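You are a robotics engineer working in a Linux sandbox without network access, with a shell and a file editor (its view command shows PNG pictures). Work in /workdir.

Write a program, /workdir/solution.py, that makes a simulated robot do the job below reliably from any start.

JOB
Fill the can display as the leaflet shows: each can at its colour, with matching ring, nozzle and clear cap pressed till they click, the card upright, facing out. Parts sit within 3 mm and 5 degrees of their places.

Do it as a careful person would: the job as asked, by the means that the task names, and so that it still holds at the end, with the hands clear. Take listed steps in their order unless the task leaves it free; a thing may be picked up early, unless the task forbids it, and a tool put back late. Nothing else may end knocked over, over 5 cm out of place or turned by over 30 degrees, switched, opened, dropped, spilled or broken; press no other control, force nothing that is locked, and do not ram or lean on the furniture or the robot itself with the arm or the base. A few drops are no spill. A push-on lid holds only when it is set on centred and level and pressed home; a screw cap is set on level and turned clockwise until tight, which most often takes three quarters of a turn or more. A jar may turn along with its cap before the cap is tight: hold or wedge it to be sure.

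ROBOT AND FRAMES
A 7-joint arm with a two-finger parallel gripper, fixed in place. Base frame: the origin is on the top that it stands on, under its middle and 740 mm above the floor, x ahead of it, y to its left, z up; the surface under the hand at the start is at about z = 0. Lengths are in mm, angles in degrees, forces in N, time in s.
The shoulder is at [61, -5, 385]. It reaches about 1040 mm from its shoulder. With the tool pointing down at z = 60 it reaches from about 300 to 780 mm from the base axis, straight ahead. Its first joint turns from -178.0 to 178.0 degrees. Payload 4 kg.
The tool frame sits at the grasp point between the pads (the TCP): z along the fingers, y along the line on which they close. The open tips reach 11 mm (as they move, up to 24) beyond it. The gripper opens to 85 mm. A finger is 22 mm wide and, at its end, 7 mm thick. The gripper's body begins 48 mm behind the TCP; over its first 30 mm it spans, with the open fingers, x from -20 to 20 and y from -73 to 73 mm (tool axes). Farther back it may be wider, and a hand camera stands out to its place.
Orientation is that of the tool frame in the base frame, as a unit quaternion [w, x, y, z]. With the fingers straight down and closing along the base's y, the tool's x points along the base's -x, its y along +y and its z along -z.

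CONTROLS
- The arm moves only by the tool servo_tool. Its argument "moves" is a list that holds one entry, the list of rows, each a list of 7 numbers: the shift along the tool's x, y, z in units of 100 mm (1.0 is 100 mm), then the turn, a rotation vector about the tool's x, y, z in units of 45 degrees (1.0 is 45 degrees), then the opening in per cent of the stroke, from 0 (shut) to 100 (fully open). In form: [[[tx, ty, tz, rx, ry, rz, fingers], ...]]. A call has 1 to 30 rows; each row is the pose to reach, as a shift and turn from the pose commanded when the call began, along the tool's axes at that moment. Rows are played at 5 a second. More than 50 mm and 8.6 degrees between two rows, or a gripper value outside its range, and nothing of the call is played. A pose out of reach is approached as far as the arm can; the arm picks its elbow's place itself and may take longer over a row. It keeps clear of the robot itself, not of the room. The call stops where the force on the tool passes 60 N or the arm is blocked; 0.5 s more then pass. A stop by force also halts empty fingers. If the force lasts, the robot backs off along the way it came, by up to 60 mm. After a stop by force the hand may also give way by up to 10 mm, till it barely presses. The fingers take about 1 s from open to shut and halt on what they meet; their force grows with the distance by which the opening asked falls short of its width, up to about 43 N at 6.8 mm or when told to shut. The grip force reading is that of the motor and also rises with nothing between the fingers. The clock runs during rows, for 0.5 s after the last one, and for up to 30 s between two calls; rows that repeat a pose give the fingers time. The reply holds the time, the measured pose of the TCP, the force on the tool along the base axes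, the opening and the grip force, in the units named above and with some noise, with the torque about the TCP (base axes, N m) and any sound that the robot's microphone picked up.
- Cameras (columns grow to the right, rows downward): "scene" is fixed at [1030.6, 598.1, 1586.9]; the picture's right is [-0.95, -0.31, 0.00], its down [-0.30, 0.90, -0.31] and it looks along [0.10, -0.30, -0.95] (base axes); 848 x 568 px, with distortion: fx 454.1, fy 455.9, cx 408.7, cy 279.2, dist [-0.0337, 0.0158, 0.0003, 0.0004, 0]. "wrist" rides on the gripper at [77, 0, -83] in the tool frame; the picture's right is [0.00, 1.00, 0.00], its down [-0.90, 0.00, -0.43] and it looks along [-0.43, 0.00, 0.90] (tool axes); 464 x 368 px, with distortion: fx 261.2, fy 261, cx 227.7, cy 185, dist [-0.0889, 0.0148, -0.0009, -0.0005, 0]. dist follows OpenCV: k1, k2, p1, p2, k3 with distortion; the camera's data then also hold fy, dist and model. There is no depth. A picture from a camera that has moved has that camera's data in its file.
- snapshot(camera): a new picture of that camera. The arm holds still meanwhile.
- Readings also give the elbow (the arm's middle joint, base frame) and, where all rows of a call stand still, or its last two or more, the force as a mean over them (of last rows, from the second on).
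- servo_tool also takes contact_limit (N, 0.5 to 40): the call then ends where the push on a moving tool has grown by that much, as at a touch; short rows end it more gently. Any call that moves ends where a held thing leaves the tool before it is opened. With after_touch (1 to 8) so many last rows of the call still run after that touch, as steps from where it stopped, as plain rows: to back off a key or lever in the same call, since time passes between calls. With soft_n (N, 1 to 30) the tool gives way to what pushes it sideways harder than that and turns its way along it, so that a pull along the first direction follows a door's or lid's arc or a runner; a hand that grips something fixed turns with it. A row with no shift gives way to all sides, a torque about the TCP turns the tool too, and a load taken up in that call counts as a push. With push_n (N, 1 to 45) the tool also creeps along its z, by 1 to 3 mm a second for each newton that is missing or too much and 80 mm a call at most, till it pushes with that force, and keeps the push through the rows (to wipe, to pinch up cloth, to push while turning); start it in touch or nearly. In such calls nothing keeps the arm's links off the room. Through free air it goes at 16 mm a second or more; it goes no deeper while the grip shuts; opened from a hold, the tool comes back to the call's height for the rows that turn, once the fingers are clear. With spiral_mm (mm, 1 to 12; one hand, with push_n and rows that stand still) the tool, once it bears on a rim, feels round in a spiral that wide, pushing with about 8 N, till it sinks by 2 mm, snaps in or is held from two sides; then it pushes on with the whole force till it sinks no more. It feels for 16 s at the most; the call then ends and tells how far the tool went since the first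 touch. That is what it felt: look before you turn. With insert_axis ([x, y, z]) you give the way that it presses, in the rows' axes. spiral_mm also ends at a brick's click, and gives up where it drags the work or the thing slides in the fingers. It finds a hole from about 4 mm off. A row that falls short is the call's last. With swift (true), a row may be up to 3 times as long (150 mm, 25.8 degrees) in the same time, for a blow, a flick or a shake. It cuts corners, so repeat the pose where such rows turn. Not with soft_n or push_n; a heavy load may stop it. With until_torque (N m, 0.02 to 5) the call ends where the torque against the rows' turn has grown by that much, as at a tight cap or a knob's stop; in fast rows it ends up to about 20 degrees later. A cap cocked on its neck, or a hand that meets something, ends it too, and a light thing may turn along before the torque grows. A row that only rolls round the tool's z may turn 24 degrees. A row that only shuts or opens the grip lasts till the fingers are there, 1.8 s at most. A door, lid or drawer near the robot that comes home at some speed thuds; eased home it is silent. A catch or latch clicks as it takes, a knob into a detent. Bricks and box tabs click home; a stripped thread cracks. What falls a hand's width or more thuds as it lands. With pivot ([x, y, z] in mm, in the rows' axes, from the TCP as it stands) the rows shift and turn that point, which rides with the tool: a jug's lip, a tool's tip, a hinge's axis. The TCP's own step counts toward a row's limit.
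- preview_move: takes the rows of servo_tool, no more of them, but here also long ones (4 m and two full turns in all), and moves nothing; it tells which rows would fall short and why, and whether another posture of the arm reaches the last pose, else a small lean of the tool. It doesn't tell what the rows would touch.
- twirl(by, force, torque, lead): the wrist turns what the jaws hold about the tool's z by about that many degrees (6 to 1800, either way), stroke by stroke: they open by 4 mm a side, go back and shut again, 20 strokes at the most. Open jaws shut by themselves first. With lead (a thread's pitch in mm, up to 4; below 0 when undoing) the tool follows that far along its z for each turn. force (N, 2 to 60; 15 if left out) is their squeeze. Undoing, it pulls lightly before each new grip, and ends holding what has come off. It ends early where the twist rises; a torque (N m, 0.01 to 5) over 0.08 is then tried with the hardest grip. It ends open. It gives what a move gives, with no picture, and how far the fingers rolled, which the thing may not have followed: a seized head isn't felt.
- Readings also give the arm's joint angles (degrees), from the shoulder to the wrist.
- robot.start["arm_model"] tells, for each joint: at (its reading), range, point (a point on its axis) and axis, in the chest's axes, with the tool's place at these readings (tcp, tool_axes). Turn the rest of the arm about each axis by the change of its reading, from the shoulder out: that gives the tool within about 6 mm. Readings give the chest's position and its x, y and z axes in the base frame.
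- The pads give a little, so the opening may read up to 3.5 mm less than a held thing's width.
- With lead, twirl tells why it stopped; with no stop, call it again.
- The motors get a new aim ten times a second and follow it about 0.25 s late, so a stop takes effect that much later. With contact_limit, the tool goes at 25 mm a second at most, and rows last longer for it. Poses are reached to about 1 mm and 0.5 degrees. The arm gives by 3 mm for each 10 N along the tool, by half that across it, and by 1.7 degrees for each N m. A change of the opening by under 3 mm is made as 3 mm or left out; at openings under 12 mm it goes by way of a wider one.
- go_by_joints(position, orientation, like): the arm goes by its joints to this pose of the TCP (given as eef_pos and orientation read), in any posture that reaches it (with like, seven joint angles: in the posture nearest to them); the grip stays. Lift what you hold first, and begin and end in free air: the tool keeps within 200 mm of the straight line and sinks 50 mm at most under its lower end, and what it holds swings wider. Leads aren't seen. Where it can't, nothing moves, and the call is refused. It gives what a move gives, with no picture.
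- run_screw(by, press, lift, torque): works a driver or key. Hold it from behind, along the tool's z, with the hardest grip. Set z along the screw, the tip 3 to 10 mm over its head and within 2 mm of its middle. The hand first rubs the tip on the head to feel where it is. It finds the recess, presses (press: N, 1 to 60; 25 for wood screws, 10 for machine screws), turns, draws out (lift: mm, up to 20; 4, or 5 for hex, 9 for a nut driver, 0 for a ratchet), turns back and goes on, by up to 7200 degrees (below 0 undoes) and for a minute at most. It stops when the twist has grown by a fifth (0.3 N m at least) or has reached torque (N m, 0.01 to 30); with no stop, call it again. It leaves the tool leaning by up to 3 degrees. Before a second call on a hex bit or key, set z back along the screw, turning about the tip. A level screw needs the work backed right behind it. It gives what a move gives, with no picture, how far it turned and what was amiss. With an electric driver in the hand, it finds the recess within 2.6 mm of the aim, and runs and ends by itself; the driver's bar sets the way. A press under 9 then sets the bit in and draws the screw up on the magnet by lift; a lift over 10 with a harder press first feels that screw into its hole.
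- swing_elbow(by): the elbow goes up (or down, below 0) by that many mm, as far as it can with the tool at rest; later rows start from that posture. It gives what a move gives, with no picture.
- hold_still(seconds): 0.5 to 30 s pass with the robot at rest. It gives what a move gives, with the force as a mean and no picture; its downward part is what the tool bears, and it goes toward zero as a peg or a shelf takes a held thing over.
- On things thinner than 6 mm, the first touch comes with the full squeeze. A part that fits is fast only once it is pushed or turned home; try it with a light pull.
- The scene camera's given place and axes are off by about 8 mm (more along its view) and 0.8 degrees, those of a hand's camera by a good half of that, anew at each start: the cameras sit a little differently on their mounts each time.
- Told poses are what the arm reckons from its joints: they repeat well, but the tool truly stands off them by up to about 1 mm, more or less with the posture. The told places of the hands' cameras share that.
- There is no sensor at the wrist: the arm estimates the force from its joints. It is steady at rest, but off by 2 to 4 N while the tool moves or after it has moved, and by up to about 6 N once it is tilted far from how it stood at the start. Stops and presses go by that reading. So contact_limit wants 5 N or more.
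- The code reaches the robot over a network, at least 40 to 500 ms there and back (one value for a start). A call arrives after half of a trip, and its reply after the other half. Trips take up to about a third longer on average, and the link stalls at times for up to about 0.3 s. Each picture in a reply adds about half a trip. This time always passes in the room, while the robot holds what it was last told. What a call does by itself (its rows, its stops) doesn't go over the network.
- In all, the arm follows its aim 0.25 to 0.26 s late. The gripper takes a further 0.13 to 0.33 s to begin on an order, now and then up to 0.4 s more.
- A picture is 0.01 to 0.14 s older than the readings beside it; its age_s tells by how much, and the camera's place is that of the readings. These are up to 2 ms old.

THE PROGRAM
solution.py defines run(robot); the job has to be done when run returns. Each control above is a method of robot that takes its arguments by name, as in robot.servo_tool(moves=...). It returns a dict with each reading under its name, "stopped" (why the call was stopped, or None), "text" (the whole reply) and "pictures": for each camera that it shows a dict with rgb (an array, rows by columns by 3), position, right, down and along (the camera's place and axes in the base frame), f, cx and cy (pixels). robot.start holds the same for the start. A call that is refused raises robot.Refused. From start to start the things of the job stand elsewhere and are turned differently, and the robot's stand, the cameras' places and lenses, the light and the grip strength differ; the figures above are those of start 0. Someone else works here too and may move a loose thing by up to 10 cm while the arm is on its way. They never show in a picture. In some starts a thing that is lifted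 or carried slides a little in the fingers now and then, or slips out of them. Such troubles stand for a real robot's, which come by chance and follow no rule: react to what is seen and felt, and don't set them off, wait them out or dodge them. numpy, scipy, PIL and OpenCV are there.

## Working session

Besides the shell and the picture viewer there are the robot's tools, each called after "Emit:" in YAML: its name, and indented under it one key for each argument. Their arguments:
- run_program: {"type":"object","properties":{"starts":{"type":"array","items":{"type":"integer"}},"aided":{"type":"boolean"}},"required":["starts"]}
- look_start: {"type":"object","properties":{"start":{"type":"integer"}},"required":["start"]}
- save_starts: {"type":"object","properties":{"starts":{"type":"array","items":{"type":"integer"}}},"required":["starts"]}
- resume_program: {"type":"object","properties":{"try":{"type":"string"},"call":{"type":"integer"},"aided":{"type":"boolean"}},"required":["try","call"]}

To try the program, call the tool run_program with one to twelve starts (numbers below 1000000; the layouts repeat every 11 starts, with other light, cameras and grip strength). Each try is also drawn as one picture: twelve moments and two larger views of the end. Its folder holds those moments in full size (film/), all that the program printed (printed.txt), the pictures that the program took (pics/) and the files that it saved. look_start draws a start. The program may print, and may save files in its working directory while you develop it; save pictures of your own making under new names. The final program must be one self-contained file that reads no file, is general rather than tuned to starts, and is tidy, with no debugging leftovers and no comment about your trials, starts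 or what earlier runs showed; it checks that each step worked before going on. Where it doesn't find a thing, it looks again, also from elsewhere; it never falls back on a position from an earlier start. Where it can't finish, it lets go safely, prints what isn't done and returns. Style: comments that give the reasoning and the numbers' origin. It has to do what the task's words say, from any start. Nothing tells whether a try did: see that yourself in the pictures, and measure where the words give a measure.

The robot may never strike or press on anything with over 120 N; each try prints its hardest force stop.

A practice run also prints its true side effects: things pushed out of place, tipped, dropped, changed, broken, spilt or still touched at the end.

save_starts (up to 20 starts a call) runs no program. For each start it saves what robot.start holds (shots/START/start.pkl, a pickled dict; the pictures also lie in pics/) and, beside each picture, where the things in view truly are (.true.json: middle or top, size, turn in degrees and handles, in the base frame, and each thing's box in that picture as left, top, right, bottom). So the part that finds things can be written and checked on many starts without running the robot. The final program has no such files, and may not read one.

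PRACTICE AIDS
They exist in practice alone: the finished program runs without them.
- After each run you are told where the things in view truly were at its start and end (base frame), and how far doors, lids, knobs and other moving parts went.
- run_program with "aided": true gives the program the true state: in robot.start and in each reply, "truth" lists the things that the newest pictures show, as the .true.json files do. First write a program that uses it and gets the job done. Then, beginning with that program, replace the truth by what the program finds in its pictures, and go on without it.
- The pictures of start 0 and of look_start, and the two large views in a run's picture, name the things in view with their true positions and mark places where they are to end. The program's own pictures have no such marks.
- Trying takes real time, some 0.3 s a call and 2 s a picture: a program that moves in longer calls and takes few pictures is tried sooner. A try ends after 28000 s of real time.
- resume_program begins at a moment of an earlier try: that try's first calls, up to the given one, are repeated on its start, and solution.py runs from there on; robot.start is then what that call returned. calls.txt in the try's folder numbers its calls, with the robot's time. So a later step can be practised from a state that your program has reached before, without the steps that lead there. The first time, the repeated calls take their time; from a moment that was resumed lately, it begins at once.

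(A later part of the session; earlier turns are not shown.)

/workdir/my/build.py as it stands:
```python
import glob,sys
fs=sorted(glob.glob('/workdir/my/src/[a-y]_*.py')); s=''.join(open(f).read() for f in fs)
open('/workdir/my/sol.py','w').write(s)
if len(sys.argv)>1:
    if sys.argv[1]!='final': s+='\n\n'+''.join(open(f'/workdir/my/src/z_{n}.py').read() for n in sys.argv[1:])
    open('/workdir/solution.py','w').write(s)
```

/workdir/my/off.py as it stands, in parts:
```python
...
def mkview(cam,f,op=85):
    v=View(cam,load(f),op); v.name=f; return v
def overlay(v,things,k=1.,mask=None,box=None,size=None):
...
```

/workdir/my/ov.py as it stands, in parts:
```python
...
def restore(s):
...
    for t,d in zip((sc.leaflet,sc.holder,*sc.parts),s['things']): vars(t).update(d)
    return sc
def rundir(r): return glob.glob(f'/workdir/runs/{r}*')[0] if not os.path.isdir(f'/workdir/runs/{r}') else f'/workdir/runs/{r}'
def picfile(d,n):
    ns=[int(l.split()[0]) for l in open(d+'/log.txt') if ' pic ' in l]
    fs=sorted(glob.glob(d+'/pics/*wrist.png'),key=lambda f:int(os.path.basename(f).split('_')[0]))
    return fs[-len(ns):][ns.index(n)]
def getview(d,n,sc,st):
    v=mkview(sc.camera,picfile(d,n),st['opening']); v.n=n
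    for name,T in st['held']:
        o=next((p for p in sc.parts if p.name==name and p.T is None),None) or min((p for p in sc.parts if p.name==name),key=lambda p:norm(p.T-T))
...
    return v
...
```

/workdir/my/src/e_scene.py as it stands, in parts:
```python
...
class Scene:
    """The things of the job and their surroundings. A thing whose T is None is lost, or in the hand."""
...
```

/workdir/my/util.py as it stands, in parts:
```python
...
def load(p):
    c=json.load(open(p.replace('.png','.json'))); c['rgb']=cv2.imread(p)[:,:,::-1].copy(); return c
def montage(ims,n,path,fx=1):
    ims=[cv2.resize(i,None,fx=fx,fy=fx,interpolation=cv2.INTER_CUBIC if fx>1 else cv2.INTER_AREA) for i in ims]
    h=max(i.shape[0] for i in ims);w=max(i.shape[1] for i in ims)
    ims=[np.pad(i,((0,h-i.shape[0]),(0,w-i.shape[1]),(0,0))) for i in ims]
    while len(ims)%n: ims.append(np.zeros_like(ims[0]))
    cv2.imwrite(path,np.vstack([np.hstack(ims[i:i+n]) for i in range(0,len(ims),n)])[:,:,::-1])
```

```bash
cd /workdir/my; cat src/h_*.py src/z_debug.py
```

```text
# ----------------------------------------------------------------------------------- the job

HOVER = 45          # a carried part arrives this far above where it would first touch
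# Where a part rests on its mate instead of going in, these offsets are tried in turn. A ring has
# the least play, 1.3 mm all round, so the offsets are that far apart.
PECKS = [(0, 0), (0, 0)] + [(r * np.cos(a), r * np.sin(a)) for r, turn in ((1.6, 0), (3, .5))
                            for a in (np.array([0, 3, 1, 4, 2, 5]) + turn) * np.pi / 3]
# Overview pictures as (bearing, the camera's distance from the base axis, its height, its pitch outwards).
SWEEP = ([(b, 450, 520, 15) for b in (3, -25, -53)] + [(b, 390, 520, -15) for b in (-63, -30, 3, 36, 69)]
         + [(b, 450, 520, 15) for b in (80, 55, 30)])


class Job:
    def __init__(self, robot):
        self.scene = Scene()
        self.arm = Arm(robot, self.scene)
        self.planner = Planner(self.arm)

    # -- looking

    def look_at(self, place, distance, count, subject=(), earlier=()):
        views = []
        for _ in range(count):
            self.arm.travel(self.planner.vantage(place, distance, [*earlier, *views], subject))
            views.append(self.arm.look())
        return views

    def sweep(self):
        """Pictures of the whole table. Only the room straight ahead is known to be free, so the arm
        first swings there; from then on the hand stays well inside what it has seen to be table."""
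        arm, views, seen = self.arm, [], None
        arm.rise(max(400 - arm.T[2, 3], 0))
        x, y, _ = arm.T[:3, 3] - SHOULDER
        arm.travel(arm.joints - np.degrees(np.arctan2(y, x)) * np.eye(7)[0])
        for bearing, out, height, pitch in SWEEP:
            eye = SHOULDER * X + cylindrical(out, np.radians(bearing), height)
            if seen is None or abs(bearing) < 10 or cv2.pointPolygonTest(seen, tuple(eye[:2]), True) > 125:
                axes = downward(bearing + 180, -pitch - 25.5)
                arm.travel(easiest(pose(eye - axes @ CAMERA[:3, 3], axes))[0])
                views.append(arm.look())
                seen = cv2.convexHull(self.scene.bare_table(views))
        return views

    def survey(self):
        scene, arm = self.scene, self.arm
        arm.fingers(STROKE)
        views = self.sweep()
        scene.find_table(views)
        scene.find_leaflet(views)
        arm.unknown_below = 140             # the cans are the next tallest
        if not scene.find_holder(views):
            views += self.search_holder()
        views += self.look_at(scene.holder.centre, 290, 4, [scene.holder])
        scene.calibrate(views)
        scene.fit([scene.leaflet], views, 3 * SLIDE)
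        scene.find_boards(views)
        # Most parts stand on or near the boards. Whatever else seems to be a part gets two close looks too.
        for board in scene.boards:
            views += self.look_at(board.centre, 330, 2)
        for _ in range(2):
            scene.find_parts(views)
            count = len(views)
            for part in scene.known([scene.leaflet, scene.holder]):
                close = [view for view in views if view.shows(part.centre, 450)]
                views += self.look_at(part.centre, 300, 2 - len(close), scene.parts, close)
            if len(views) == count:
                break
        for part in scene.parts[:4] + [scene.card]:
            if part.T is None:
                self.search(part)
        arm.unknown_below = 0

    def search_places(self, near):
        """Places to look at, one picture's width apart over the table, the nearest first."""
        places = chart_points(0, step=220).reshape(-1, 3)
        places = places[(self.scene.inside_table(places) > 20) & (norm(places - SHOULDER * X, axis=1) < 950)]
        places = [p for p in places if min(t.distance(p[None] + Z)[0] for t in self.scene.opaque() + ROBOT) > 0]
        return [near] + sorted(places, key=lambda p: norm(p - near))

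    def search_with(self, find, near, name):
        """Look round a place, then ever further off, till find succeeds on the latest pictures."""
        views = []
        for i, place in enumerate(self.search_places(near)):
            try:
                views = views[-4:] + self.look_at(place, 340, 2 if i else 3)
            except Dropped:
                raise
            except Trouble:
                continue
            if find(views):
                return views
        raise Trouble(f'the {name} is nowhere to be seen')

    def search_holder(self):
        holder = self.scene.holder
        near = np.array([520., 0, 0]) if holder.T is None else holder.centre
        return self.search_with(self.scene.find_holder, near, holder.name)

    def search(self, part):
        near = self.scene.holder.centre if part.last_seen is None else part.last_seen
        part.T = None
        self.search_with(lambda views: self.scene.find(part, views), near, part.name)

    def inspect(self, part):
        """Measure a loose part from two sides. Anything near it that has gone from its place is
        found again too, since it may now stand in the hand's way."""
        scene = self.scene
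        for _ in range(4):
            if part.T is None:
                self.search(part)
            part.last_seen = part.centre
            views = self.look_at(part.centre, 165 + part.height / 2, 2, [part])
            scene.locate(part, views, part.last_seen, 8 + part.height / 10, part.T)
            if part.toppled:
                views += self.look_at(part.centre, 165 + part.height / 2, 2, [part], views)
                scene.locate(part, views, part.centre, 8, part.T)
            if all(scene.presence(part, [view])[0] > part.evident for view in views):
                scene.settle(part, views)
                gone = [p for p in scene.known([part, scene.leaflet]) if not p.seated and scene.gone(p, views)]
                for other in gone:
                    self.find_again(other, views)
                if not gone or not scene.gone(part, self.look_at(part.centre, 200, 1, [part])):
                    return views
            part.missed_at.append(part.last_seen)
            scene.find(part, views)
        part.missed_at = []
        raise Trouble(f'the {part.name} cannot be made out')

    def find_again(self, thing, views):
        if thing is self.scene.holder:
            if not self.scene.find_holder(views):
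                self.search_holder()
        else:
            thing.last_seen = thing.centre
            if not self.scene.find(thing, views):
                self.search(thing)

    # -- taking

    def check_place(self, part, views):
        """Take one more picture of a part that the hand is coming to, and fit it afresh."""
        views.append(self.arm.look())
        before = part.T
        self.scene.fit([part], views, [1.5, 1.5, 0, 0, 0, 1.5], doubt=[2, 2, 0, 0, 0, 2])
        if norm(part.T[:3, 3] - before[:3, 3]) > 5 or self.scene.gone(part, views[-1:]):
            part.T = before
            raise Trouble(f'the {part.name} is no longer where it was')

    def pick(self, part):
        """Take a part and lift it. Tell whether it may go straight to its place."""
        arm, scene = self.arm, self.scene
        arm.fingers(STROKE)
        self.inspect(part)
        _, tool, above = self.planner.take(part)
        if tool is None:
            raise Trouble(f'the hand finds no room to take the {part.name}')
        relative, toppled = inv(part.T) @ tool, part.toppled
        arm.fingers(part.width + 2 * PLAY)
        arm.travel(above)
        top, views = arm.T[2, 3], []
        try:
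            self.check_place(part, views)
            arm.reach(shifted(part.T @ relative, (top - tool[2, 3]) * Z))
            if arm.feel(part.T @ relative) and arm.T[2, 3] > tool[2, 3] + 2:
                part.shunned.append(tool)
                raise Trouble(f'the fingers met something beside the {part.name}')
            self.check_place(part, views)
            arm.reach(part.T @ relative)
            arm.take(part)
        except Trouble:
            arm.rise(top - arm.T[2, 3])
            raise
        bottom = apply(arm.T @ arm.grip, part.skin())[:, 2].min()
        tops = [t.top for t in scene.known([scene.leaflet]) if t.distance(arm.T[None, :3, 3])[0] < 150]
        arm.rise(max(max(tops, default=0) + 20 - bottom, 60))
        return not toppled

    # -- putting

    def check_grip(self, view):
        """See whether the part has slid or swung between the pads. One picture tells these apart
        poorly, so the simplest explanation is taken that fits nearly as well as any."""
        held = view.held[0]
        axes = view.tool[:3, :3] @ about(Y, np.degrees(np.arctan2(*view.tool[2, [0, 2]])))      # z is up
        poses = [held.T]
        for spread in ([0, 0, 3, 0, 0, 0], [2, 0, 3, 0, 0, 0], [2, 0, 3, 0, 3, 0]):
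            self.scene.fit([held], [view], spread, axes)
            poses.append(held.T)
            held.T = poses[0]
        scores = self.scene.scorer([held], [view])(np.array(poses), 1)
        self.report_grip(poses, scores, view)
        held.T = poses[(scores * [1.5, 1.2, 1.1, 1]).argmax()]
        self.arm.grip = inv(view.tool) @ held.T

    def report_grip(self, *a):
        pass

    def check_display(self, views, pocket):
        """Measure the holder, and the can that a part is to go on. Tell whether it is about where it was."""
        scene = self.scene
        before = scene.holder.T
        scene.fit(scene.display(), views, 2 * SLIDE)
        if scene.presence(scene.holder, views[-1:])[0] < scene.holder.evident:
            self.find_again(scene.holder, views[-1:])
        if abs(scene.holder.T - before)[:3, 3].max() > 8 or norm(turn_between(before, scene.holder.T)) > 3:
            return False
        if scene.stack(pocket):
            scene.fit(scene.stack(pocket), views, [1, 1, 0, 0, 0, 0], doubt=[.6, .6, 0, 0, 0, 0])
        return True

    def hand_for(self, goal):
        """The hand pose, nearest to the present one, that holds the load at a goal."""
        arm = self.arm
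        if arm.load.round:
            turn = goal[:3, :3].T @ (arm.aim @ arm.grip)[:3, :3]
            goal = goal @ pose(axes=about(Z, np.degrees(np.arctan2(turn[1, 0] - turn[0, 1], turn[0, 0] + turn[1, 1]))))
        return goal @ inv(arm.grip)

    def deliver(self, part, may_insert):
        """Bring the part in the hand home if this grip allows it, else to where it can be taken anew."""
        arm = self.arm
        for _ in range(6):
            home, tool, above = self.planner.bring(part, arm.grip, may_insert)
            goal = tool @ arm.grip
            arm.travel(above)
            view = arm.look()
            self.check_grip(view)
            if norm(turn_between(self.hand_for(goal), tool)) > 8:
                continue
            if not home:
                self.set_down(part, goal)
                may_insert = True
            else:
                in_holder = inv(self.scene.home(part)) @ goal
                if self.check_display([view], part.pocket):
                    may_insert = self.insert(part, in_holder, view)
            if not arm.load:
                return
        raise Trouble(f'the {part.name} could not be brought to its place')

    def set_down(self, part, goal):
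        arm = self.arm
        arm.reach(shifted(self.hand_for(goal), 12 * Z))
        arm.feel(shifted(self.hand_for(goal), -6 * Z))
        if part is self.scene.card:
            return self.regrip_card(goal[2, 3])
        arm.release()
        arm.rise(part.top - arm.T[2, 3] + 50)

    def regrip_card(self, floor):
        """Only an upright hand fits between the caps. So the card is stood on its edge, where the
        half-open fingers keep it from falling while the hand rights itself about them."""
        arm, card = self.arm, self.scene.card
        arm.release(5)
        card.T = on_surface([*card.T[:2, 3], floor], np.degrees(np.arctan2(card.T[1, 0], card.T[0, 0])))
        relative = inv(upright_grip(card, arm.grip))
        arm.reach(card.T @ relative)
        self.scene.fit([card], [arm.look()], [3, 0, 0, 0, 0, 0], card.T[:3, :3])
        arm.reach(card.T @ relative)
        arm.take(card)
        arm.rise(60)

    def insert(self, part, in_holder, first_view):
        """Feel the part into its place and leave it there. Return False if it will not go in with
        this grip; if the holder has moved, the part just stays in the hand."""
        arm, scene, views = self.arm, self.scene, [first_view]
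        clicks, lift = arm.clicks, (part.entry + 5) * Z
        for peck in PECKS:
            arm.reach(shifted(self.hand_for(scene.home(part) @ in_holder), lift))
            views.append(arm.look())
            self.check_grip(views[-1])
            if not self.check_display(views, part.pocket):
                arm.rise(HOVER)
                return True
            # A touch may shift the holder, so only the next picture counts after it.
            views, home = [], scene.home(part)
            tool = shifted(self.hand_for(home @ in_holder), home[:3, :2] @ peck)
            arm.reach(shifted(tool, lift))
            arm.feel(shifted(tool, -7 * Z))
            is_in = arm.T[2, 3] - tool[2, 3] < part.engaged
            fast = arm.clicks > clicks or is_in and (not part.snaps or arm.press(22))
            if fast or arm.T[2, 3] - tool[2, 3] < min(part.engaged, 5):
                self.leave(part, fast)
                return True
            arm.reach(shifted(tool, lift))
        arm.rise(HOVER)
        return False

    def leave(self, part, fast):
        """Let go of a part that is in its place, and make sure that it is."""
        arm, scene = self.arm, self.scene
        arm.release()
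        part.T = scene.home(part)
        arm.rise(max(part.top - arm.T[2, 3] + 45, 50))
        if not fast and not self.press_home(part):
            raise Trouble(f'the {part.name} did not click')
        part.seated = True
        views = [arm.look()]
        self.check_display(views, part.pocket)
        if not part.snaps and scene.gone(part, views):
            part.seated = False
            raise Trouble(f'the {part.name} did not stay in its place')

    def press_home(self, part):
        """A weak grip slides on a part before it clicks; then the fingertips press on its top instead."""
        arm = self.arm
        opening = 25 if isinstance(part, Ring) else 0       # astride the valve cup, or together
        arm.fingers(opening)
        heading = np.degrees(np.arctan2(arm.T[1, 1], arm.T[0, 1])) - 90
        tool = pose(part.T[:3, 3] + (part.height + fingertip(opening)) * Z, downward(heading))
        clicks = arm.clicks
        arm.reach(shifted(tool, 30 * Z))
        arm.reach(shifted(tool, 12 * Z))
        arm.feel(shifted(tool, -4 * Z))
        clicked = arm.clicks > clicks or arm.press(35)
        arm.rise(50)
        arm.fingers(STROKE)
        return clicked

    # -- the whole

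    def fit_part(self, part):
        may_insert = True
        for _ in range(7):
            try:
                if not self.arm.load:
                    may_insert = self.pick(part)
                self.deliver(part, may_insert)
            except Trouble as trouble:
                print(f'{trouble}; trying again')
            if part.seated:
                return
        raise Trouble(f'the {part.name} could not be fitted')

    def fill(self):
        scene = self.scene
        self.survey()
        for kind in (Can, Ring, Nozzle, Cap, Card):
            # The nearest first, since the hand leans over them to reach the farther ones.
            parts = sorted((p for p in scene.parts if isinstance(p, kind)),
                           key=lambda p: np.inf if p.T is None else norm((p.centre - SHOULDER)[:2]))
            for part, pocket in zip(parts, COLOURS):
                if kind in (Nozzle, Cap):
                    part.pocket = pocket
                self.fit_part(part)

    def withdraw(self):
        """Put down what is still in the hand, and lift the hand clear of everything."""
        arm = self.arm
        if arm.load:
            _, tool, above = self.planner.bring(arm.load, arm.grip, False)
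            arm.travel(above)
            arm.feel(shifted(tool, -7 * Z))
            arm.release()
        arm.rise(max(280 - arm.T[2, 3], 0))


def run(robot):
    job = Job(robot)
    try:
        job.fill()
    except (Trouble, robot.Refused) as trouble:
        print(f'Stopped: {trouble}.')
    try:
        job.withdraw()
    except (Trouble, robot.Refused) as trouble:
        print(f'The hand may not be clear: {trouble}.')
    left = [part.name for part in job.scene.parts if not part.seated]
    print('Not done: ' + ', '.join(left) + '.' if left else 'The display is filled.')
# ===== development only =====
import os, pickle, time, traceback
np.set_printoptions(suppress=True, precision=1, linewidth=200)
cv2.setNumThreads(1)
_MAXT=5
class _D: troubles=0; calls=0; t=0; depth=0; truth=None; states={}; job=None; f=None; pic=0; cands=[]
def log(*a):
    if _D.f is None: _D.f=open('log.txt','a')
    print('%4d %6.1f c%4.0f '%(_D.calls,_D.t,time.process_time())+' '*_D.depth, *a, file=_D.f, flush=True)
class _Robot:
    def __init__(s, r): s._r=r; s.start=r.start; s.Refused=r.Refused
    def __getattr__(s, n):
        def call(**k):
            try: r=getattr(s._r,n)(**k)
            except s.Refused as e:
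                _D.calls+=1; log('REFUSED',n,e); raise
            _D.calls+=1; _D.t=r.get('time',_D.t)
            if r.get('truth') is not None and n=='snapshot': _D.truth=r['truth']
            if n=='snapshot': _D.pic=_D.calls; log('pic',_D.calls)
            else:
                log('.',n[:5],len(k['moves'][0]) if 'moves' in k else '', 'T' if 'contact_limit' in k else '',np.array(r['eef_pos']),'F',np.array(r.get('mean force',r['force'])),'op',r['opening'],'g',r['gripper_force'],
                    'q',np.round(r['joint angles']).astype(int) if n[0]=='g' else '', r['stopped'] or '', r.get('heard') or '')
            return r
        return call
def _name(n):
    for a,b in ((' pocket',''),(' colour',''),('spray ',''),('clear over',''),('can display ',''),('display ','')): n=n.replace(a,b)
    return n
def _true(p,T=None):
    if _D.truth is None: return ''
    T=p.T if T is None else T
    if T is None: return 'lost'
    tr=_D.truth; 
    if isinstance(tr,dict): tr=tr.get('things') or [t for v in tr.values() for t in (v['things'] if isinstance(v,dict) else v)]
    c=[t for t in tr if _name(t['name'])==p.name]
    if not c: return 'nt'
    ce=T[:3,3]+T[:3,2]*p.height/2
    t=min(c,key=lambda t:norm(ce-t['centre']))
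    dy='' if p.round else ' dyaw%.1f'%((np.degrees(np.arctan2(T[1,0],T[0,0]))-t['yaw']+180)%360-180)
    return 'ERR %s tilt %.0f/%.0f%s'%(ce-t['centre'],angle_from_up(T[:3,2]),t.get('tilt',0),dy)
def _desc(p,T=None):
    T=p.T if T is None else T
    if T is None: return p.name+' None'
    return '%s %s t%.0f y%.0f %s'%(p.name,T[:3,3]+T[:3,2]*p.height/2,angle_from_up(T[:3,2]),np.degrees(np.arctan2(T[1,0],T[0,0])),_true(p,T))
def _wrap(cls,name,after=None,enter=True):
    if not hasattr(cls,name): return
    f=getattr(cls,name)
    def g(self,*a,**k):
        if enter: log('>',name,*[x.name if isinstance(x,Thing) else x for x in a if isinstance(x,(Thing,str,int,float))]); _D.depth+=1
        try: r=f(self,*a,**k)
        except Trouble as e:
            if not hasattr(e,'told'):
                e.told=1; log('!! TROUBLE',e); _D.troubles+=1
                if _D.troubles>=_MAXT: raise RuntimeError('too many troubles')
            raise
        finally: _D.depth-=enter
        if after: after(self,r,*a)
        return r
    setattr(cls,name,g)
def _snap(sc):
    return dict(offset=sc.camera.offset,tint=sc.camera.table_tint.copy(),table=sc.table and (sc.table.T,tuple(sc.table.size)),boards=[(b.T,tuple(b.size)) for b in sc.boards],
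                things=[{k:copy.deepcopy(v) for k,v in vars(t).items() if k!='original'} for t in (sc.leaflet,sc.holder,*sc.parts)])
def _restore(sc,s):
    sc.camera.offset,sc.camera.table_tint,sc.table=s['offset'],s['tint'],Thing('table',*s['table']); sc.boards=[Thing('board',T,z) for T,z in s['boards']]
    for t,d in zip((sc.leaflet,sc.holder,*sc.parts),s['things']): vars(t).update(d)
def _fit(sc,r,things,views,*a):
    s=_snap(sc)
    for v in views[-3:]: _D.states[v.n]=dict(s,opening=v.opening,subject=things[0].name,held=[(h.name,h.T) for h in v.held])
def _look(arm,v): v.n=_D.pic; _D.states[v.n]=dict(_snap(arm.scene),opening=v.opening,subject=None,held=[(h.name,h.T) for h in v.held])
def _dump(): pickle.dump(_D.states,open('states.pkl','wb'))
def _lean(T): return 'lean%.0f head%.0f'%(angle_from_up(-T[:3,2]),np.degrees(np.arctan2(T[1,1],T[0,1]))-90)
_wrap(Scene,'fit',_fit,False); _wrap(Arm,'look',_look,False)
_wrap(Scene,'calibrate',lambda s,r,*a:log('offset',s.camera.offset[:3,3],turn_between(np.eye(4),s.camera.offset),_desc(s.holder)),False)
_wrap(Scene,'find',lambda s,r,p,*a:log('find',[_desc(q) for q in s.parts if q.name==p.name and not q.seated]),False)
_wrap(Scene,'locate',None,False)
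Scene.report_candidate=lambda s,p,pl,score,pr,vi: pr>.3 and log('   cand',p.name,p.centre.round(),'t%.0f s%.0f p%.2f v%.1f'%(angle_from_up(p.T[:3,2]),score,pr,vi))
Job.report_grip=lambda j,P,sc,v: log('gripfit',' | '.join('%s p%.0f s%.0f'%((inv(P[0])@T)[[0,2],3],turn_between(P[0],T)[1],s) for T,s in zip(P,sc)))
for n in 'survey sweep search search_holder find_again pick deliver set_down regrip_card insert leave press_home withdraw'.split(): _wrap(Job,n)
_wrap(Job,'inspect',lambda j,r,p:log('=',_desc(p),'pres',[round(float(j.scene.presence(p,[v])[0]),2) for v in r]))
_wrap(Job,'check_place',lambda j,r,p,v:log('place',_desc(p),'pres %.2f %.2f'%j.scene.presence(p,v[-1:])),False)
_wrap(Job,'check_grip',lambda j,r,v:log('grip',j.arm.grip[:3,3],'pitch %.1f'%np.degrees(np.arctan2(j.arm.grip[0,2],j.arm.grip[2,2])),_desc(j.arm.load,v.tool@j.arm.grip)),False)
_wrap(Job,'check_display',lambda j,r,v,pk:log('display',r,_desc(j.scene.holder),'pres %.2f %.2f'%j.scene.presence(j.scene.holder,v[-1:]),[_desc(p) for p in j.scene.stack(pk)[:1]]),False)
_wrap(Planner,'take',lambda s,r,p,*a:a or r[1] is None or log('take c%.1f'%r[0],r[1][:3,3],_lean(r[1]),'q',r[2].round()),False)
_wrap(Planner,'bring',lambda s,r,p,*a:log('bring',r[0],r[1][:3,3],_lean(r[1]),'q',r[2].round()),False)
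_wrap(Arm,'take',lambda s,r,p:log('took',s.grip[:3,3],'pitch %.1f'%np.degrees(np.arctan2(s.grip[0,2],s.grip[2,2]))),False)
_wrap(Arm,'press',lambda s,r,*a:log('pressed',r),False)
_fp=Job.fit_part
def _fit_part(j,p):
    if p.seated: return
    pickle.dump(dict(_snap(j.scene),asked=j.arm.asked),open('ck_%d.pkl'%_D.calls,'wb')); _dump()
    log('#### PART',p.name,p.pocket); _fp(j,p)
Job.fit_part=_fit_part
_run=run
def run(robot):
    r=_Robot(robot); _D.t=robot.start['time']
    if robot.start['time']>1:
        path=open('/workdir/my/resume.txt').read().strip(); _D.calls=int(path.split('_')[-1][:-4])
        def survey(j):
            s=pickle.load(open(path,'rb')); _restore(j.scene,s); j.arm.asked=s['asked']; j.arm.unknown_below=0
        Job.survey=survey
    try: _run(r)
    except Exception:
        log(traceback.format_exc()); print(traceback.format_exc()[-600:])
    finally: _dump(); log('END')
```

```bash
cd /workdir/my; cat ov.py lg.sh ed.py; ls ../runs; ./lg.sh 016_start5 60 100
```

```text
# python my/ov.py RUN n1,n2,... [cols] [z]   overlays of a run's pictures with the scene as fitted
from off import *
import pickle
def restore(s):
    sc=Scene(); sc.camera.offset,sc.camera.table_tint,sc.table=s['offset'],s['tint'],Thing('table',*s['table']) if isinstance(s['table'],tuple) else None; sc.boards=[Thing('board',T,z) for T,z in s['boards']]
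    for t,d in zip((sc.leaflet,sc.holder,*sc.parts),s['things']): vars(t).update(d)
    return sc
def rundir(r): return glob.glob(f'/workdir/runs/{r}*')[0] if not os.path.isdir(f'/workdir/runs/{r}') else f'/workdir/runs/{r}'
def picfile(d,n):
    ns=[int(l.split()[0]) for l in open(d+'/log.txt') if ' pic ' in l]
    fs=sorted(glob.glob(d+'/pics/*wrist.png'),key=lambda f:int(os.path.basename(f).split('_')[0]))
    return fs[-len(ns):][ns.index(n)]
def getview(d,n,sc,st):
    v=mkview(sc.camera,picfile(d,n),st['opening']); v.n=n
    for name,T in st['held']:
        o=next((p for p in sc.parts if p.name==name and p.T is None),None) or min((p for p in sc.parts if p.name==name),key=lambda p:norm(p.T-T))
        h=copy.copy(o); h.T=T; h.gripped=True; v.held.append(h)
    return v
if __name__=='__main__':
    d=rundir(sys.argv[1]); S=pickle.load(open(d+'/states.pkl','rb')); ims=[]
    a=sys.argv[2]
    ns=[n for n in S if int(a.split('-')[0])<=n<=int(a.split('-')[1])] if '-' in a else map(int,a.split(','))
    cols=int(sys.argv[3]) if len(sys.argv)>3 else 3
    for n in ns:
        st=S[n]; sc=restore(st); v=getview(d,n,sc,st)
        sub=[t for t in sc.known() if t.name==st['subject']]
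        if len(sys.argv)>4 and sub:
            t=min(sub,key=lambda t:norm(t.centre-v.tool[:3,3])); im=zoom(v,t,px=1400//cols)
        else: im=overlay(v,sc.known()+v.held,min(1400/cols/464,2))
        cv2.putText(im,str(n),(5,20),0,.7,(255,255,0),2); ims.append(im)
    montage(ims,cols,'/workdir/my/a.png')
#!/bin/bash
# lg.sh RUN FROM TO [all]  : compact log
f=$(ls -d /workdir/runs/$1* | head -1)/log.txt
awk -v a=$2 -v b=$3 '$1>=a && $1<=b' $f | sed -E 's/^ *([0-9]+) +([0-9]+)\.[0-9] c *[0-9]+ +/\1 /; s/  +/ /g; s/\[ /[/g; s/ \]/]/g' | { if [ "$4" = all ]; then grep -v " cand \| pic "; else grep -v "^[0-9]* \. \| pic \| cand "; fi; } | cut -c1-${W:-200}
def sub(f,a,b,n=1):
    p='/workdir/my/src/'+[x for x in __import__('os').listdir('/workdir/my/src') if x.startswith(f)][0]; s=open(p).read()
    assert s.count(a)==n,(f,s.count(a),a[:80]); open(p,'w').write(s.replace(a,b))
def between(f,a,b,new):
    p='/workdir/my/src/'+[x for x in __import__('os').listdir('/workdir/my/src') if x.startswith(f)][0]; s=open(p).read()
    assert s.count(a)==1,(f,s.count(a),a[:80]); i=s.index(a); j=s.index(b,i+len(a)) if b else len(s); open(p,'w').write(s[:i]+new+s[j:])
002_start1
003_start4
004_start4
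005_start4
006_start0
007_start0
008_start0
008_start1
008_start10
008_start11
008_start2
008_start3
008_start4
008_start5
008_start6
008_start7
008_start8
008_start9
009_start5
010_start11
011_start0
012_start0
013_start0
014_start0
014_start1
014_start5
014_start7
015_start0
015_start1
015_start5
015_start7
016_start0
016_start1
016_start5
016_start7
61 > leave green can True
64 display True holder [622.1 50.5 15.] t0 y-8 ERR [0.1 -0.5 0.] tilt 0/0 dyaw0.1 pres 1.00 0.84 ['green can [660.3 63.2 70.5] t0 y-8 ERR [-0.7 0.2 -0.5] tilt 0/0']
64 #### PART blue can blue
64 > pick blue can
65 > inspect blue can
69 find ['blue can None']
69 > search blue can
77 find ['blue can [789.5 -102.5 70.5] t0 y-2 ERR [-0.5 0.5 -0.5] tilt 0/0']
81 find ['blue can None']
81 > search blue can
89 find ['blue can None']
94 find ['blue can None']
98 find ['blue can None']
```

```bash
cd /workdir/my; python ov.py 016_start5 64-82 4 z
```

```text
(no output)
```

View /workdir/my/a.png

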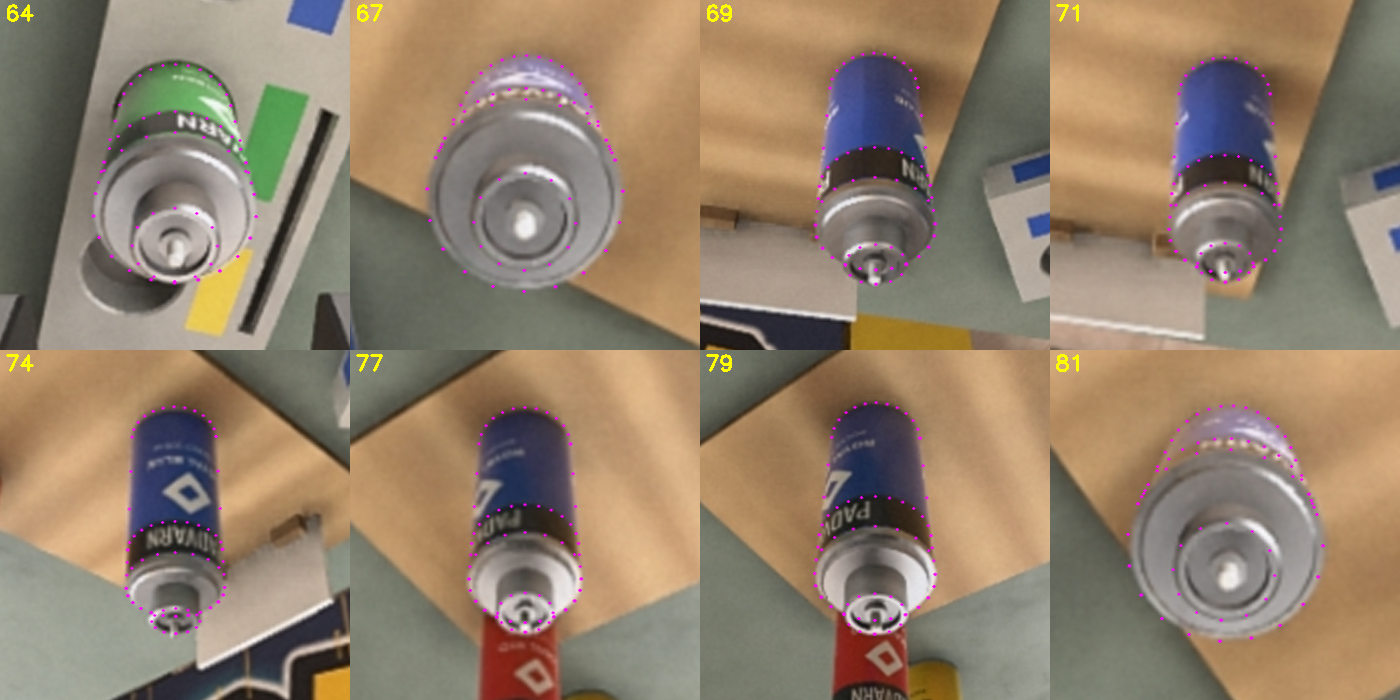

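```bash
cd /workdir/my; ./lg.sh 016_start0 285 345 all | cut -c1-190; ls ../runs/016_start0/*.pkl; cat off.py
```

```text
285 . servo 3 [547.2 112.5 138.7] F [0.3 -1.5 11.4] op 38.4 g 41.2 q 
286 . servo 3 [547. 112.6 138.5] F [0.3 -1.4 15.] op 38.4 g 42.0 q 
287 . servo 3 [547.1 112.6 138.3] F [-0.6 -1.6 18.6] op 38.4 g 41.0 q 
288 . servo 3 [547.4 112.3 137.2] F [-0.4 -1.1 21.5] op 38.0 g 40.5 q snap
289 . servo 3 [547.1 111.8 137.3] F [1.5 -0.3 4.9] op 38.0 g 40.7 q 
289 pressed True
289 > leave green ring True
290 . servo 2 [546. 112.5 136.3] F [0.8 -0.8 2.7] op 51.2 g 0.1 q 
291 . servo 4 [546.3 112.6 186.9] F [1.3 -0.3 -1.4] op 51.2 g 0.1 q 
292 display True holder [505.2 115.1 15.] t0 y-30 ERR [0.2 1.1 0.] tilt 0/0 dyaw-0.5 pres 1.00 0.12 ['green can [545.3 112.5 70.5] t0 y-30 ERR [0.3 0.5 -0.5] tilt 0/0']
292 #### PART nozzle red
292 > pick nozzle
293 . servo 2 [546.3 112.6 186.6] F [1.3 -0.2 -1.4] op 85.2 g 0.1 q 
293 > inspect nozzle
294 . go_by [547.5 111.6 237.2] F [0.4 -0.5 -0.8] op 85.2 g 0.1 q [13 50 0 65 1 86 1] 
295 . go_by [363.8 403.3 99.3] F [0.8 -1.9 0.4] op 85.2 g 0.1 q [52 53 -1 86 0 49 -8] 
297 . go_by [377.7 408.7 100.2] F [1. -2.4 -0.8] op 85.2 g 0.0 q [41 52 1 92 -32 42 -60] 
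298 = nozzle [374. 412.7 16.] t0 y-1 ERR [-126. -2.3 0.] tilt 0/0 pres [1.0, 0.92]
298 take c0.3 [374. 412.7 35.] lean0 head-130 q [53. 52. 0. 92. 0. 37. -3.]
299 . servo 2 [377.3 408.9 100.] F [1. -2.5 -0.6] op 30.8 g 0.2 q 
300 . go_by [373.3 412.6 84.9] F [1. -1.6 -0.1] op 30.8 g 0.2 q [52 52 -1 92 2 37 -4] 
301 place nozzle [374.1 412.7 16.] t0 y-1 ERR [-125.9 -2.3 0.] tilt 0/0 pres 1.00 1.00
302 . servo 3 [373.4 412.6 85.] F [1.1 -1.8 -0.2] op 30.8 g 0.1 q 
303 . servo 15 T [373.7 412.5 34.6] F [-0. 0.1 2.6] op 30.8 g 0.1 q 
304 place nozzle [374.2 412.6 16.] t0 y-1 ERR [-125.8 -2.4 0.] tilt 0/0 pres 1.00 1.00
305 . servo 3 [373.8 412.6 34.7] F [-0. 0.1 2.7] op 30.8 g 0.0 q 
306 . servo 2 [373.8 412.6 34.7] F [-0. 0.1 2.7] op 14.8 g 42.9 q 
306 took [0.2 0. 26.7] pitch 180.0
307 . servo 4 [374. 412.6 94.7] F [-0.3 -1.9 -0.5] op 14.8 g 43.1 q 
307 > deliver nozzle True
307 bring True [421. 185.6 152.7] lean0 head-150 q [27. 29. 0. 111. -0. 40. 2.]
308 . go_by [375.6 411. 144.5] F [1.5 -1.1 -1.9] op 14.8 g 42.4 q [52 45 -1 91 1 44 -4] 
309 . go_by [420.5 184.8 205.5] F [0.4 0.7 -0.3] op 14.8 g 42.6 q [27 29 0 111 0 41 2] 
310 gripfit [-0. 0.] p0 s247 | [0.1 13.7] p-0 s269 | [10. 13.2] p-0 s336 | [9.8 12.8] p1 s331
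310 grip [0.2 -0. 26.7] pitch 180.0 nozzle [420.9 185.3 187.1] t0 y-150 ERR [-79.1 -229.7 171.1] tilt 0/0
310 display True holder [505.3 115. 15.] t0 y-30 ERR [0.3 1. 0.] tilt 0/0 dyaw-0.4 pres 1.00 0.25 ['red can [421.2 185.5 70.5] t0 y-30 ERR [0.2 0.5 -0.5] tilt 0/0']
310 > insert nozzle
311 . servo 4 [420.9 185.6 165.4] F [-0. -0.5 1.5] op 14.8 g 42.7 q 
312 gripfit [0. 0.] p0 s286 | [-0. -0.3] p0 s288 | [7.7 9.8] p-0 s423 | [0.3 -0.7] p1 s288
312 grip [-7.5 -0. 16.9] pitch 180.0 nozzle [414.3 182. 156.5] t0 y-150 ERR [-85.7 -233. 140.5] tilt 0/0
312 display True holder [505.3 115.2 15.] t0 y-31 ERR [0.3 1.2 0.] tilt 0/0 dyaw-0.5 pres 1.00 0.17 ['red can [421.3 185.7 70.5] t0 y-31 ERR [0.3 0.7 -0.5] tilt 0/0']
313 . servo 3 [428.4 189.8 160.2] F [-3.4 -3.1 10.7] op 14.8 g 42.3 q 
314 . servo 3 [428.9 189.6 159.6] F [-4.8 -3.7 19.6] op 14.8 g 42.8 q 
315 . servo 3 [428.5 189.7 155.2] F [-2.5 -2.9 21.6] op 14.8 g 42.6 q 
316 . servo 7 T [430.5 191.6 151.6] F [-0.5 -1.6 3.2] op 14.8 g 42.4 q stopped in row 3: the force on the tool changed by as much as was asked; the commanded pose now lies on the row's line,
317 . servo 3 [430.4 191.5 151.6] F [-0.1 -1.3 2.5] op 14.8 g 42.5 q 
318 . servo 3 [430.4 191.1 151.5] F [-0.3 -0.4 7.2] op 14.8 g 42.6 q 
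319 . servo 3 [430.3 190.7 151.4] F [0.2 -0.2 10.8] op 14.8 g 42.3 q 
320 . servo 3 [430.2 190.4 151.2] F [-0.1 0.5 16.5] op 14.8 g 42.6 q 
321 . servo 3 [430.2 190.2 151.2] F [0.1 0.8 20.6] op 14.8 g 43.2 q 
322 . servo 3 [430.3 190.1 151.1] F [0.7 0.8 24.2] op 14.8 g 42.8 q 
323 . servo 3 [430.5 189.8 151.] F [0.9 1.3 29.6] op 14.8 g 42.8 q 
324 . servo 3 [430.7 191.3 151.6] F [-0.4 -1.9 3.7] op 14.8 g 42.9 q 
324 pressed False
325 . servo 3 [430.6 191. 154.8] F [-0.2 -1.3 -0.4] op 14.8 g 42.3 q 
326 . servo 3 [427.7 190. 155.7] F [0.1 -0.9 0.] op 14.8 g 43.1 q 
327 . servo 3 [427.7 190. 155.6] F [0.1 -0.9 0.] op 14.8 g 42.9 q 
328 gripfit [0. 0.] p0 s409 | [0. 9.2] p0 s573 | [5. 6.] p0 s605 | [6.8 2.5] p-7 s603
328 grip [-7.5 -0. 7.7] pitch 180.0 nozzle [421. 186.4 156.2] t0 y-150 ERR [-79. -228.6 140.2] tilt 0/0
328 display True holder [505.4 115. 15.] t0 y-30 ERR [0.4 1. 0.] tilt 0/0 dyaw-0.4 pres 1.00 0.20 ['red can [421.4 185.3 70.5] t0 y-30 ERR [0.4 1.3 -0.5] tilt 0/0']
329 . servo 3 [430.3 190.4 151.5] F [-0.6 -1.1 10.9] op 14.8 g 42.1 q 
330 . servo 3 [430.1 190.1 151.3] F [0.8 -0.2 20.7] op 14.8 g 42.8 q 
331 . servo 3 [430.4 190.4 151.2] F [1.4 -0.8 29.9] op 14.8 g 42.9 q 
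331 !! TROUBLE the hand fell short of its place
331 > deliver nozzle True
331 !! TROUBLE the hand finds no room to put the nozzle
331 > deliver nozzle True
331 !! TROUBLE the hand finds no room to put the nozzle
331 > deliver nozzle True
331 !! TROUBLE the hand finds no room to put the nozzle
331 > deliver nozzle True
331 !! TROUBLE the hand finds no room to put the nozzle
331 Traceback (most recent call last):
331 END
../runs/016_start0/ck_115.pkl
../runs/016_start0/ck_139.pkl
../runs/016_start0/ck_171.pkl
../runs/016_start0/ck_202.pkl
../runs/016_start0/ck_258.pkl
../runs/016_start0/ck_292.pkl
../runs/016_start0/ck_42.pkl
../runs/016_start0/ck_66.pkl
../runs/016_start0/ck_90.pkl
../runs/016_start0/states.pkl
import sys,glob,json,time,os,subprocess; sys.path.insert(0,'/workdir/my')
os.environ['OMP_NUM_THREADS']=os.environ['OPENBLAS_NUM_THREADS']='1'
import cv2; cv2.setNumThreads(1)
subprocess.run([sys.executable,'/workdir/my/build.py'])
from sol import *
from util import load,montage
np.set_printoptions(suppress=True,precision=1,linewidth=170)
def truth(s): return json.load(open(f'/workdir/shots/{s%11}/pics/000_scene.true.json'))['things']
def mkview(cam,f,op=85):
    v=View(cam,load(f),op); v.name=f; return v
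def overlay(v,things,k=1.,mask=None,box=None,size=None):
    box=box or (0,0); size=size or (int(464*k),int(368*k))
    rgb=v.rgb if mask is None else np.uint8(v.rgb*(.55+.45*mask[...,None]))
    im=cv2.warpAffine(rgb,np.array([[k,0,-k*box[0]],[0,k,-k*box[1]]],float),size,flags=cv2.INTER_CUBIC)
    for t in things:
        if t.T is None: continue
        e=apply(inv(t.T),v.T[None,:3,3])
        for P,c in (t.outline(e) if hasattr(t,'outline') else [(rectangle(0,0,*t.size,(12,12)),0)]):
            for p in (v.pixels(apply(t.T,P.reshape(-1,3)))-box)*k:
                if abs(p).max()<3000: cv2.circle(im,(int(p[0]*8),int(p[1]*8)),7,(255,0,255) if c else (0,255,255),-1,cv2.LINE_AA,3)
    return im
def zoom(v,t,others=(),mask=None,px=380):
    a=v.pixels(apply(t.T,t.skin())); c=(a.min(0)+a.max(0))/2; h=(a.max(0)-a.min(0)).max()/2*1.3+6
    return overlay(v,[t,*others],px/2/h,mask,tuple(c-h),(px,px))
def errs(sc,s):
    out=[]
    for t in truth(s):
        n=t['name'].replace(' pocket','').replace(' colour','').replace('spray ','').replace('clear over','').replace('can display ','').replace('display ','')
        c=[p for p in sc.known() if p.name==n]
        if not c: out.append(f'{n} MISSING'); continue
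        p=min(c,key=lambda p:norm(p.centre-t['centre'])); e=norm(p.centre-t['centre']); dt=angle_from_up(p.T[:3,2])-t['tilt']
        dy=(np.degrees(np.arctan2(p.T[1,0],p.T[0,0]))-t['yaw']+180)%360-180 if not p.round else 0
        if e>3 or abs(dt)>4 or abs(dy)>2: out.append(f'{n} {p.centre-t["centre"]} dt{dt:.0f} dy{dy:.0f}')
    return out
```

```bash
cd /workdir/my; cat > t20.py <<'E'
from ov import *
ims=[]
for r,ns in (('016_start0',[304,310,312,328]),):
    d=rundir(r); S=pickle.load(open(d+'/states.pkl','rb'))
    for n in ns:
        st=S[n]; sc=restore(st); v=getview(d,n,sc,st)
        ims.append(overlay(v,[],4,None,(228-58,265),(464,410)))
d=rundir('014_start0'); S=pickle.load(open(d+'/states.pkl','rb'))
k=0
for n,st in S.items():
    if st['held'] and st['held'][0][0]=='nozzle' and k<5:
        sc=Scene(); sc.camera.offset=st['offset']; v=mkview(sc.camera,picfile(d,n),st['opening']); k+=1; print(n)
        ims.append(overlay(v,[],4,None,(228-58,265),(464,410)))
montage(ims,3,'a.png')
E
python t20.py
```

```text
311
313
361
364
```

View /workdir/my/a.png

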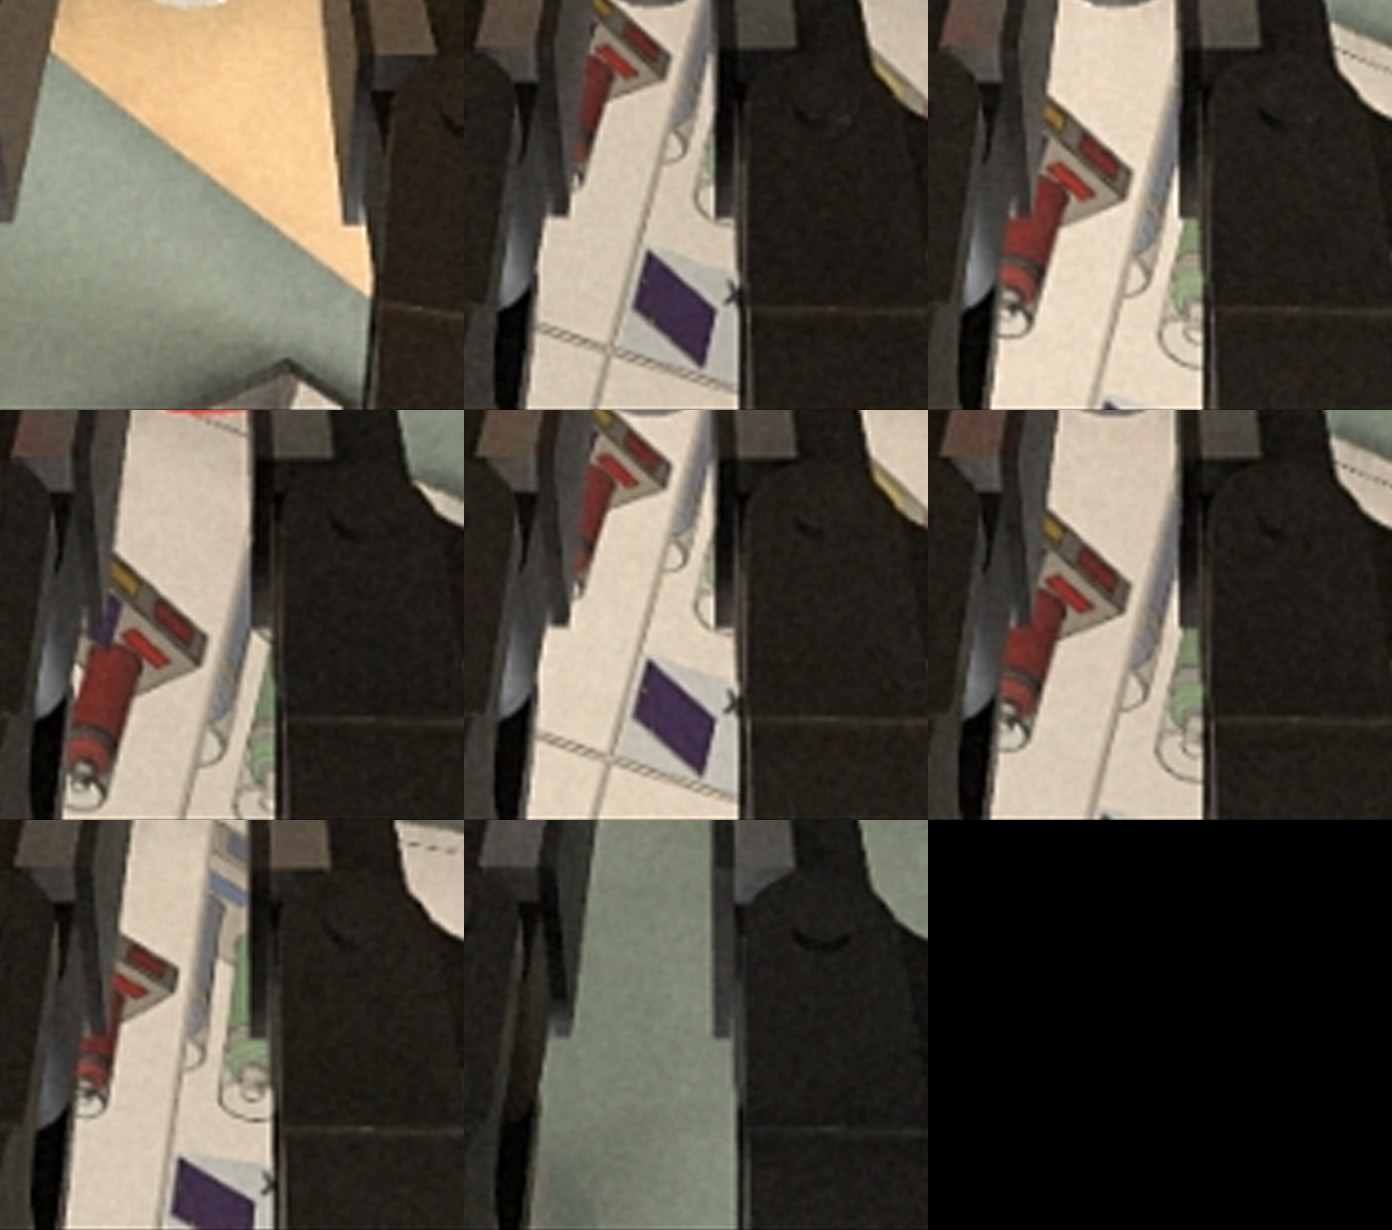

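```bash
cd /workdir/my; sed -i 's/(228-58,265),(464,410)/(228-50,185),(350,400)/g; s/montage(ims,3/montage(ims,4/' t20.py; python t20.py
```

```text
311
313
361
364
```

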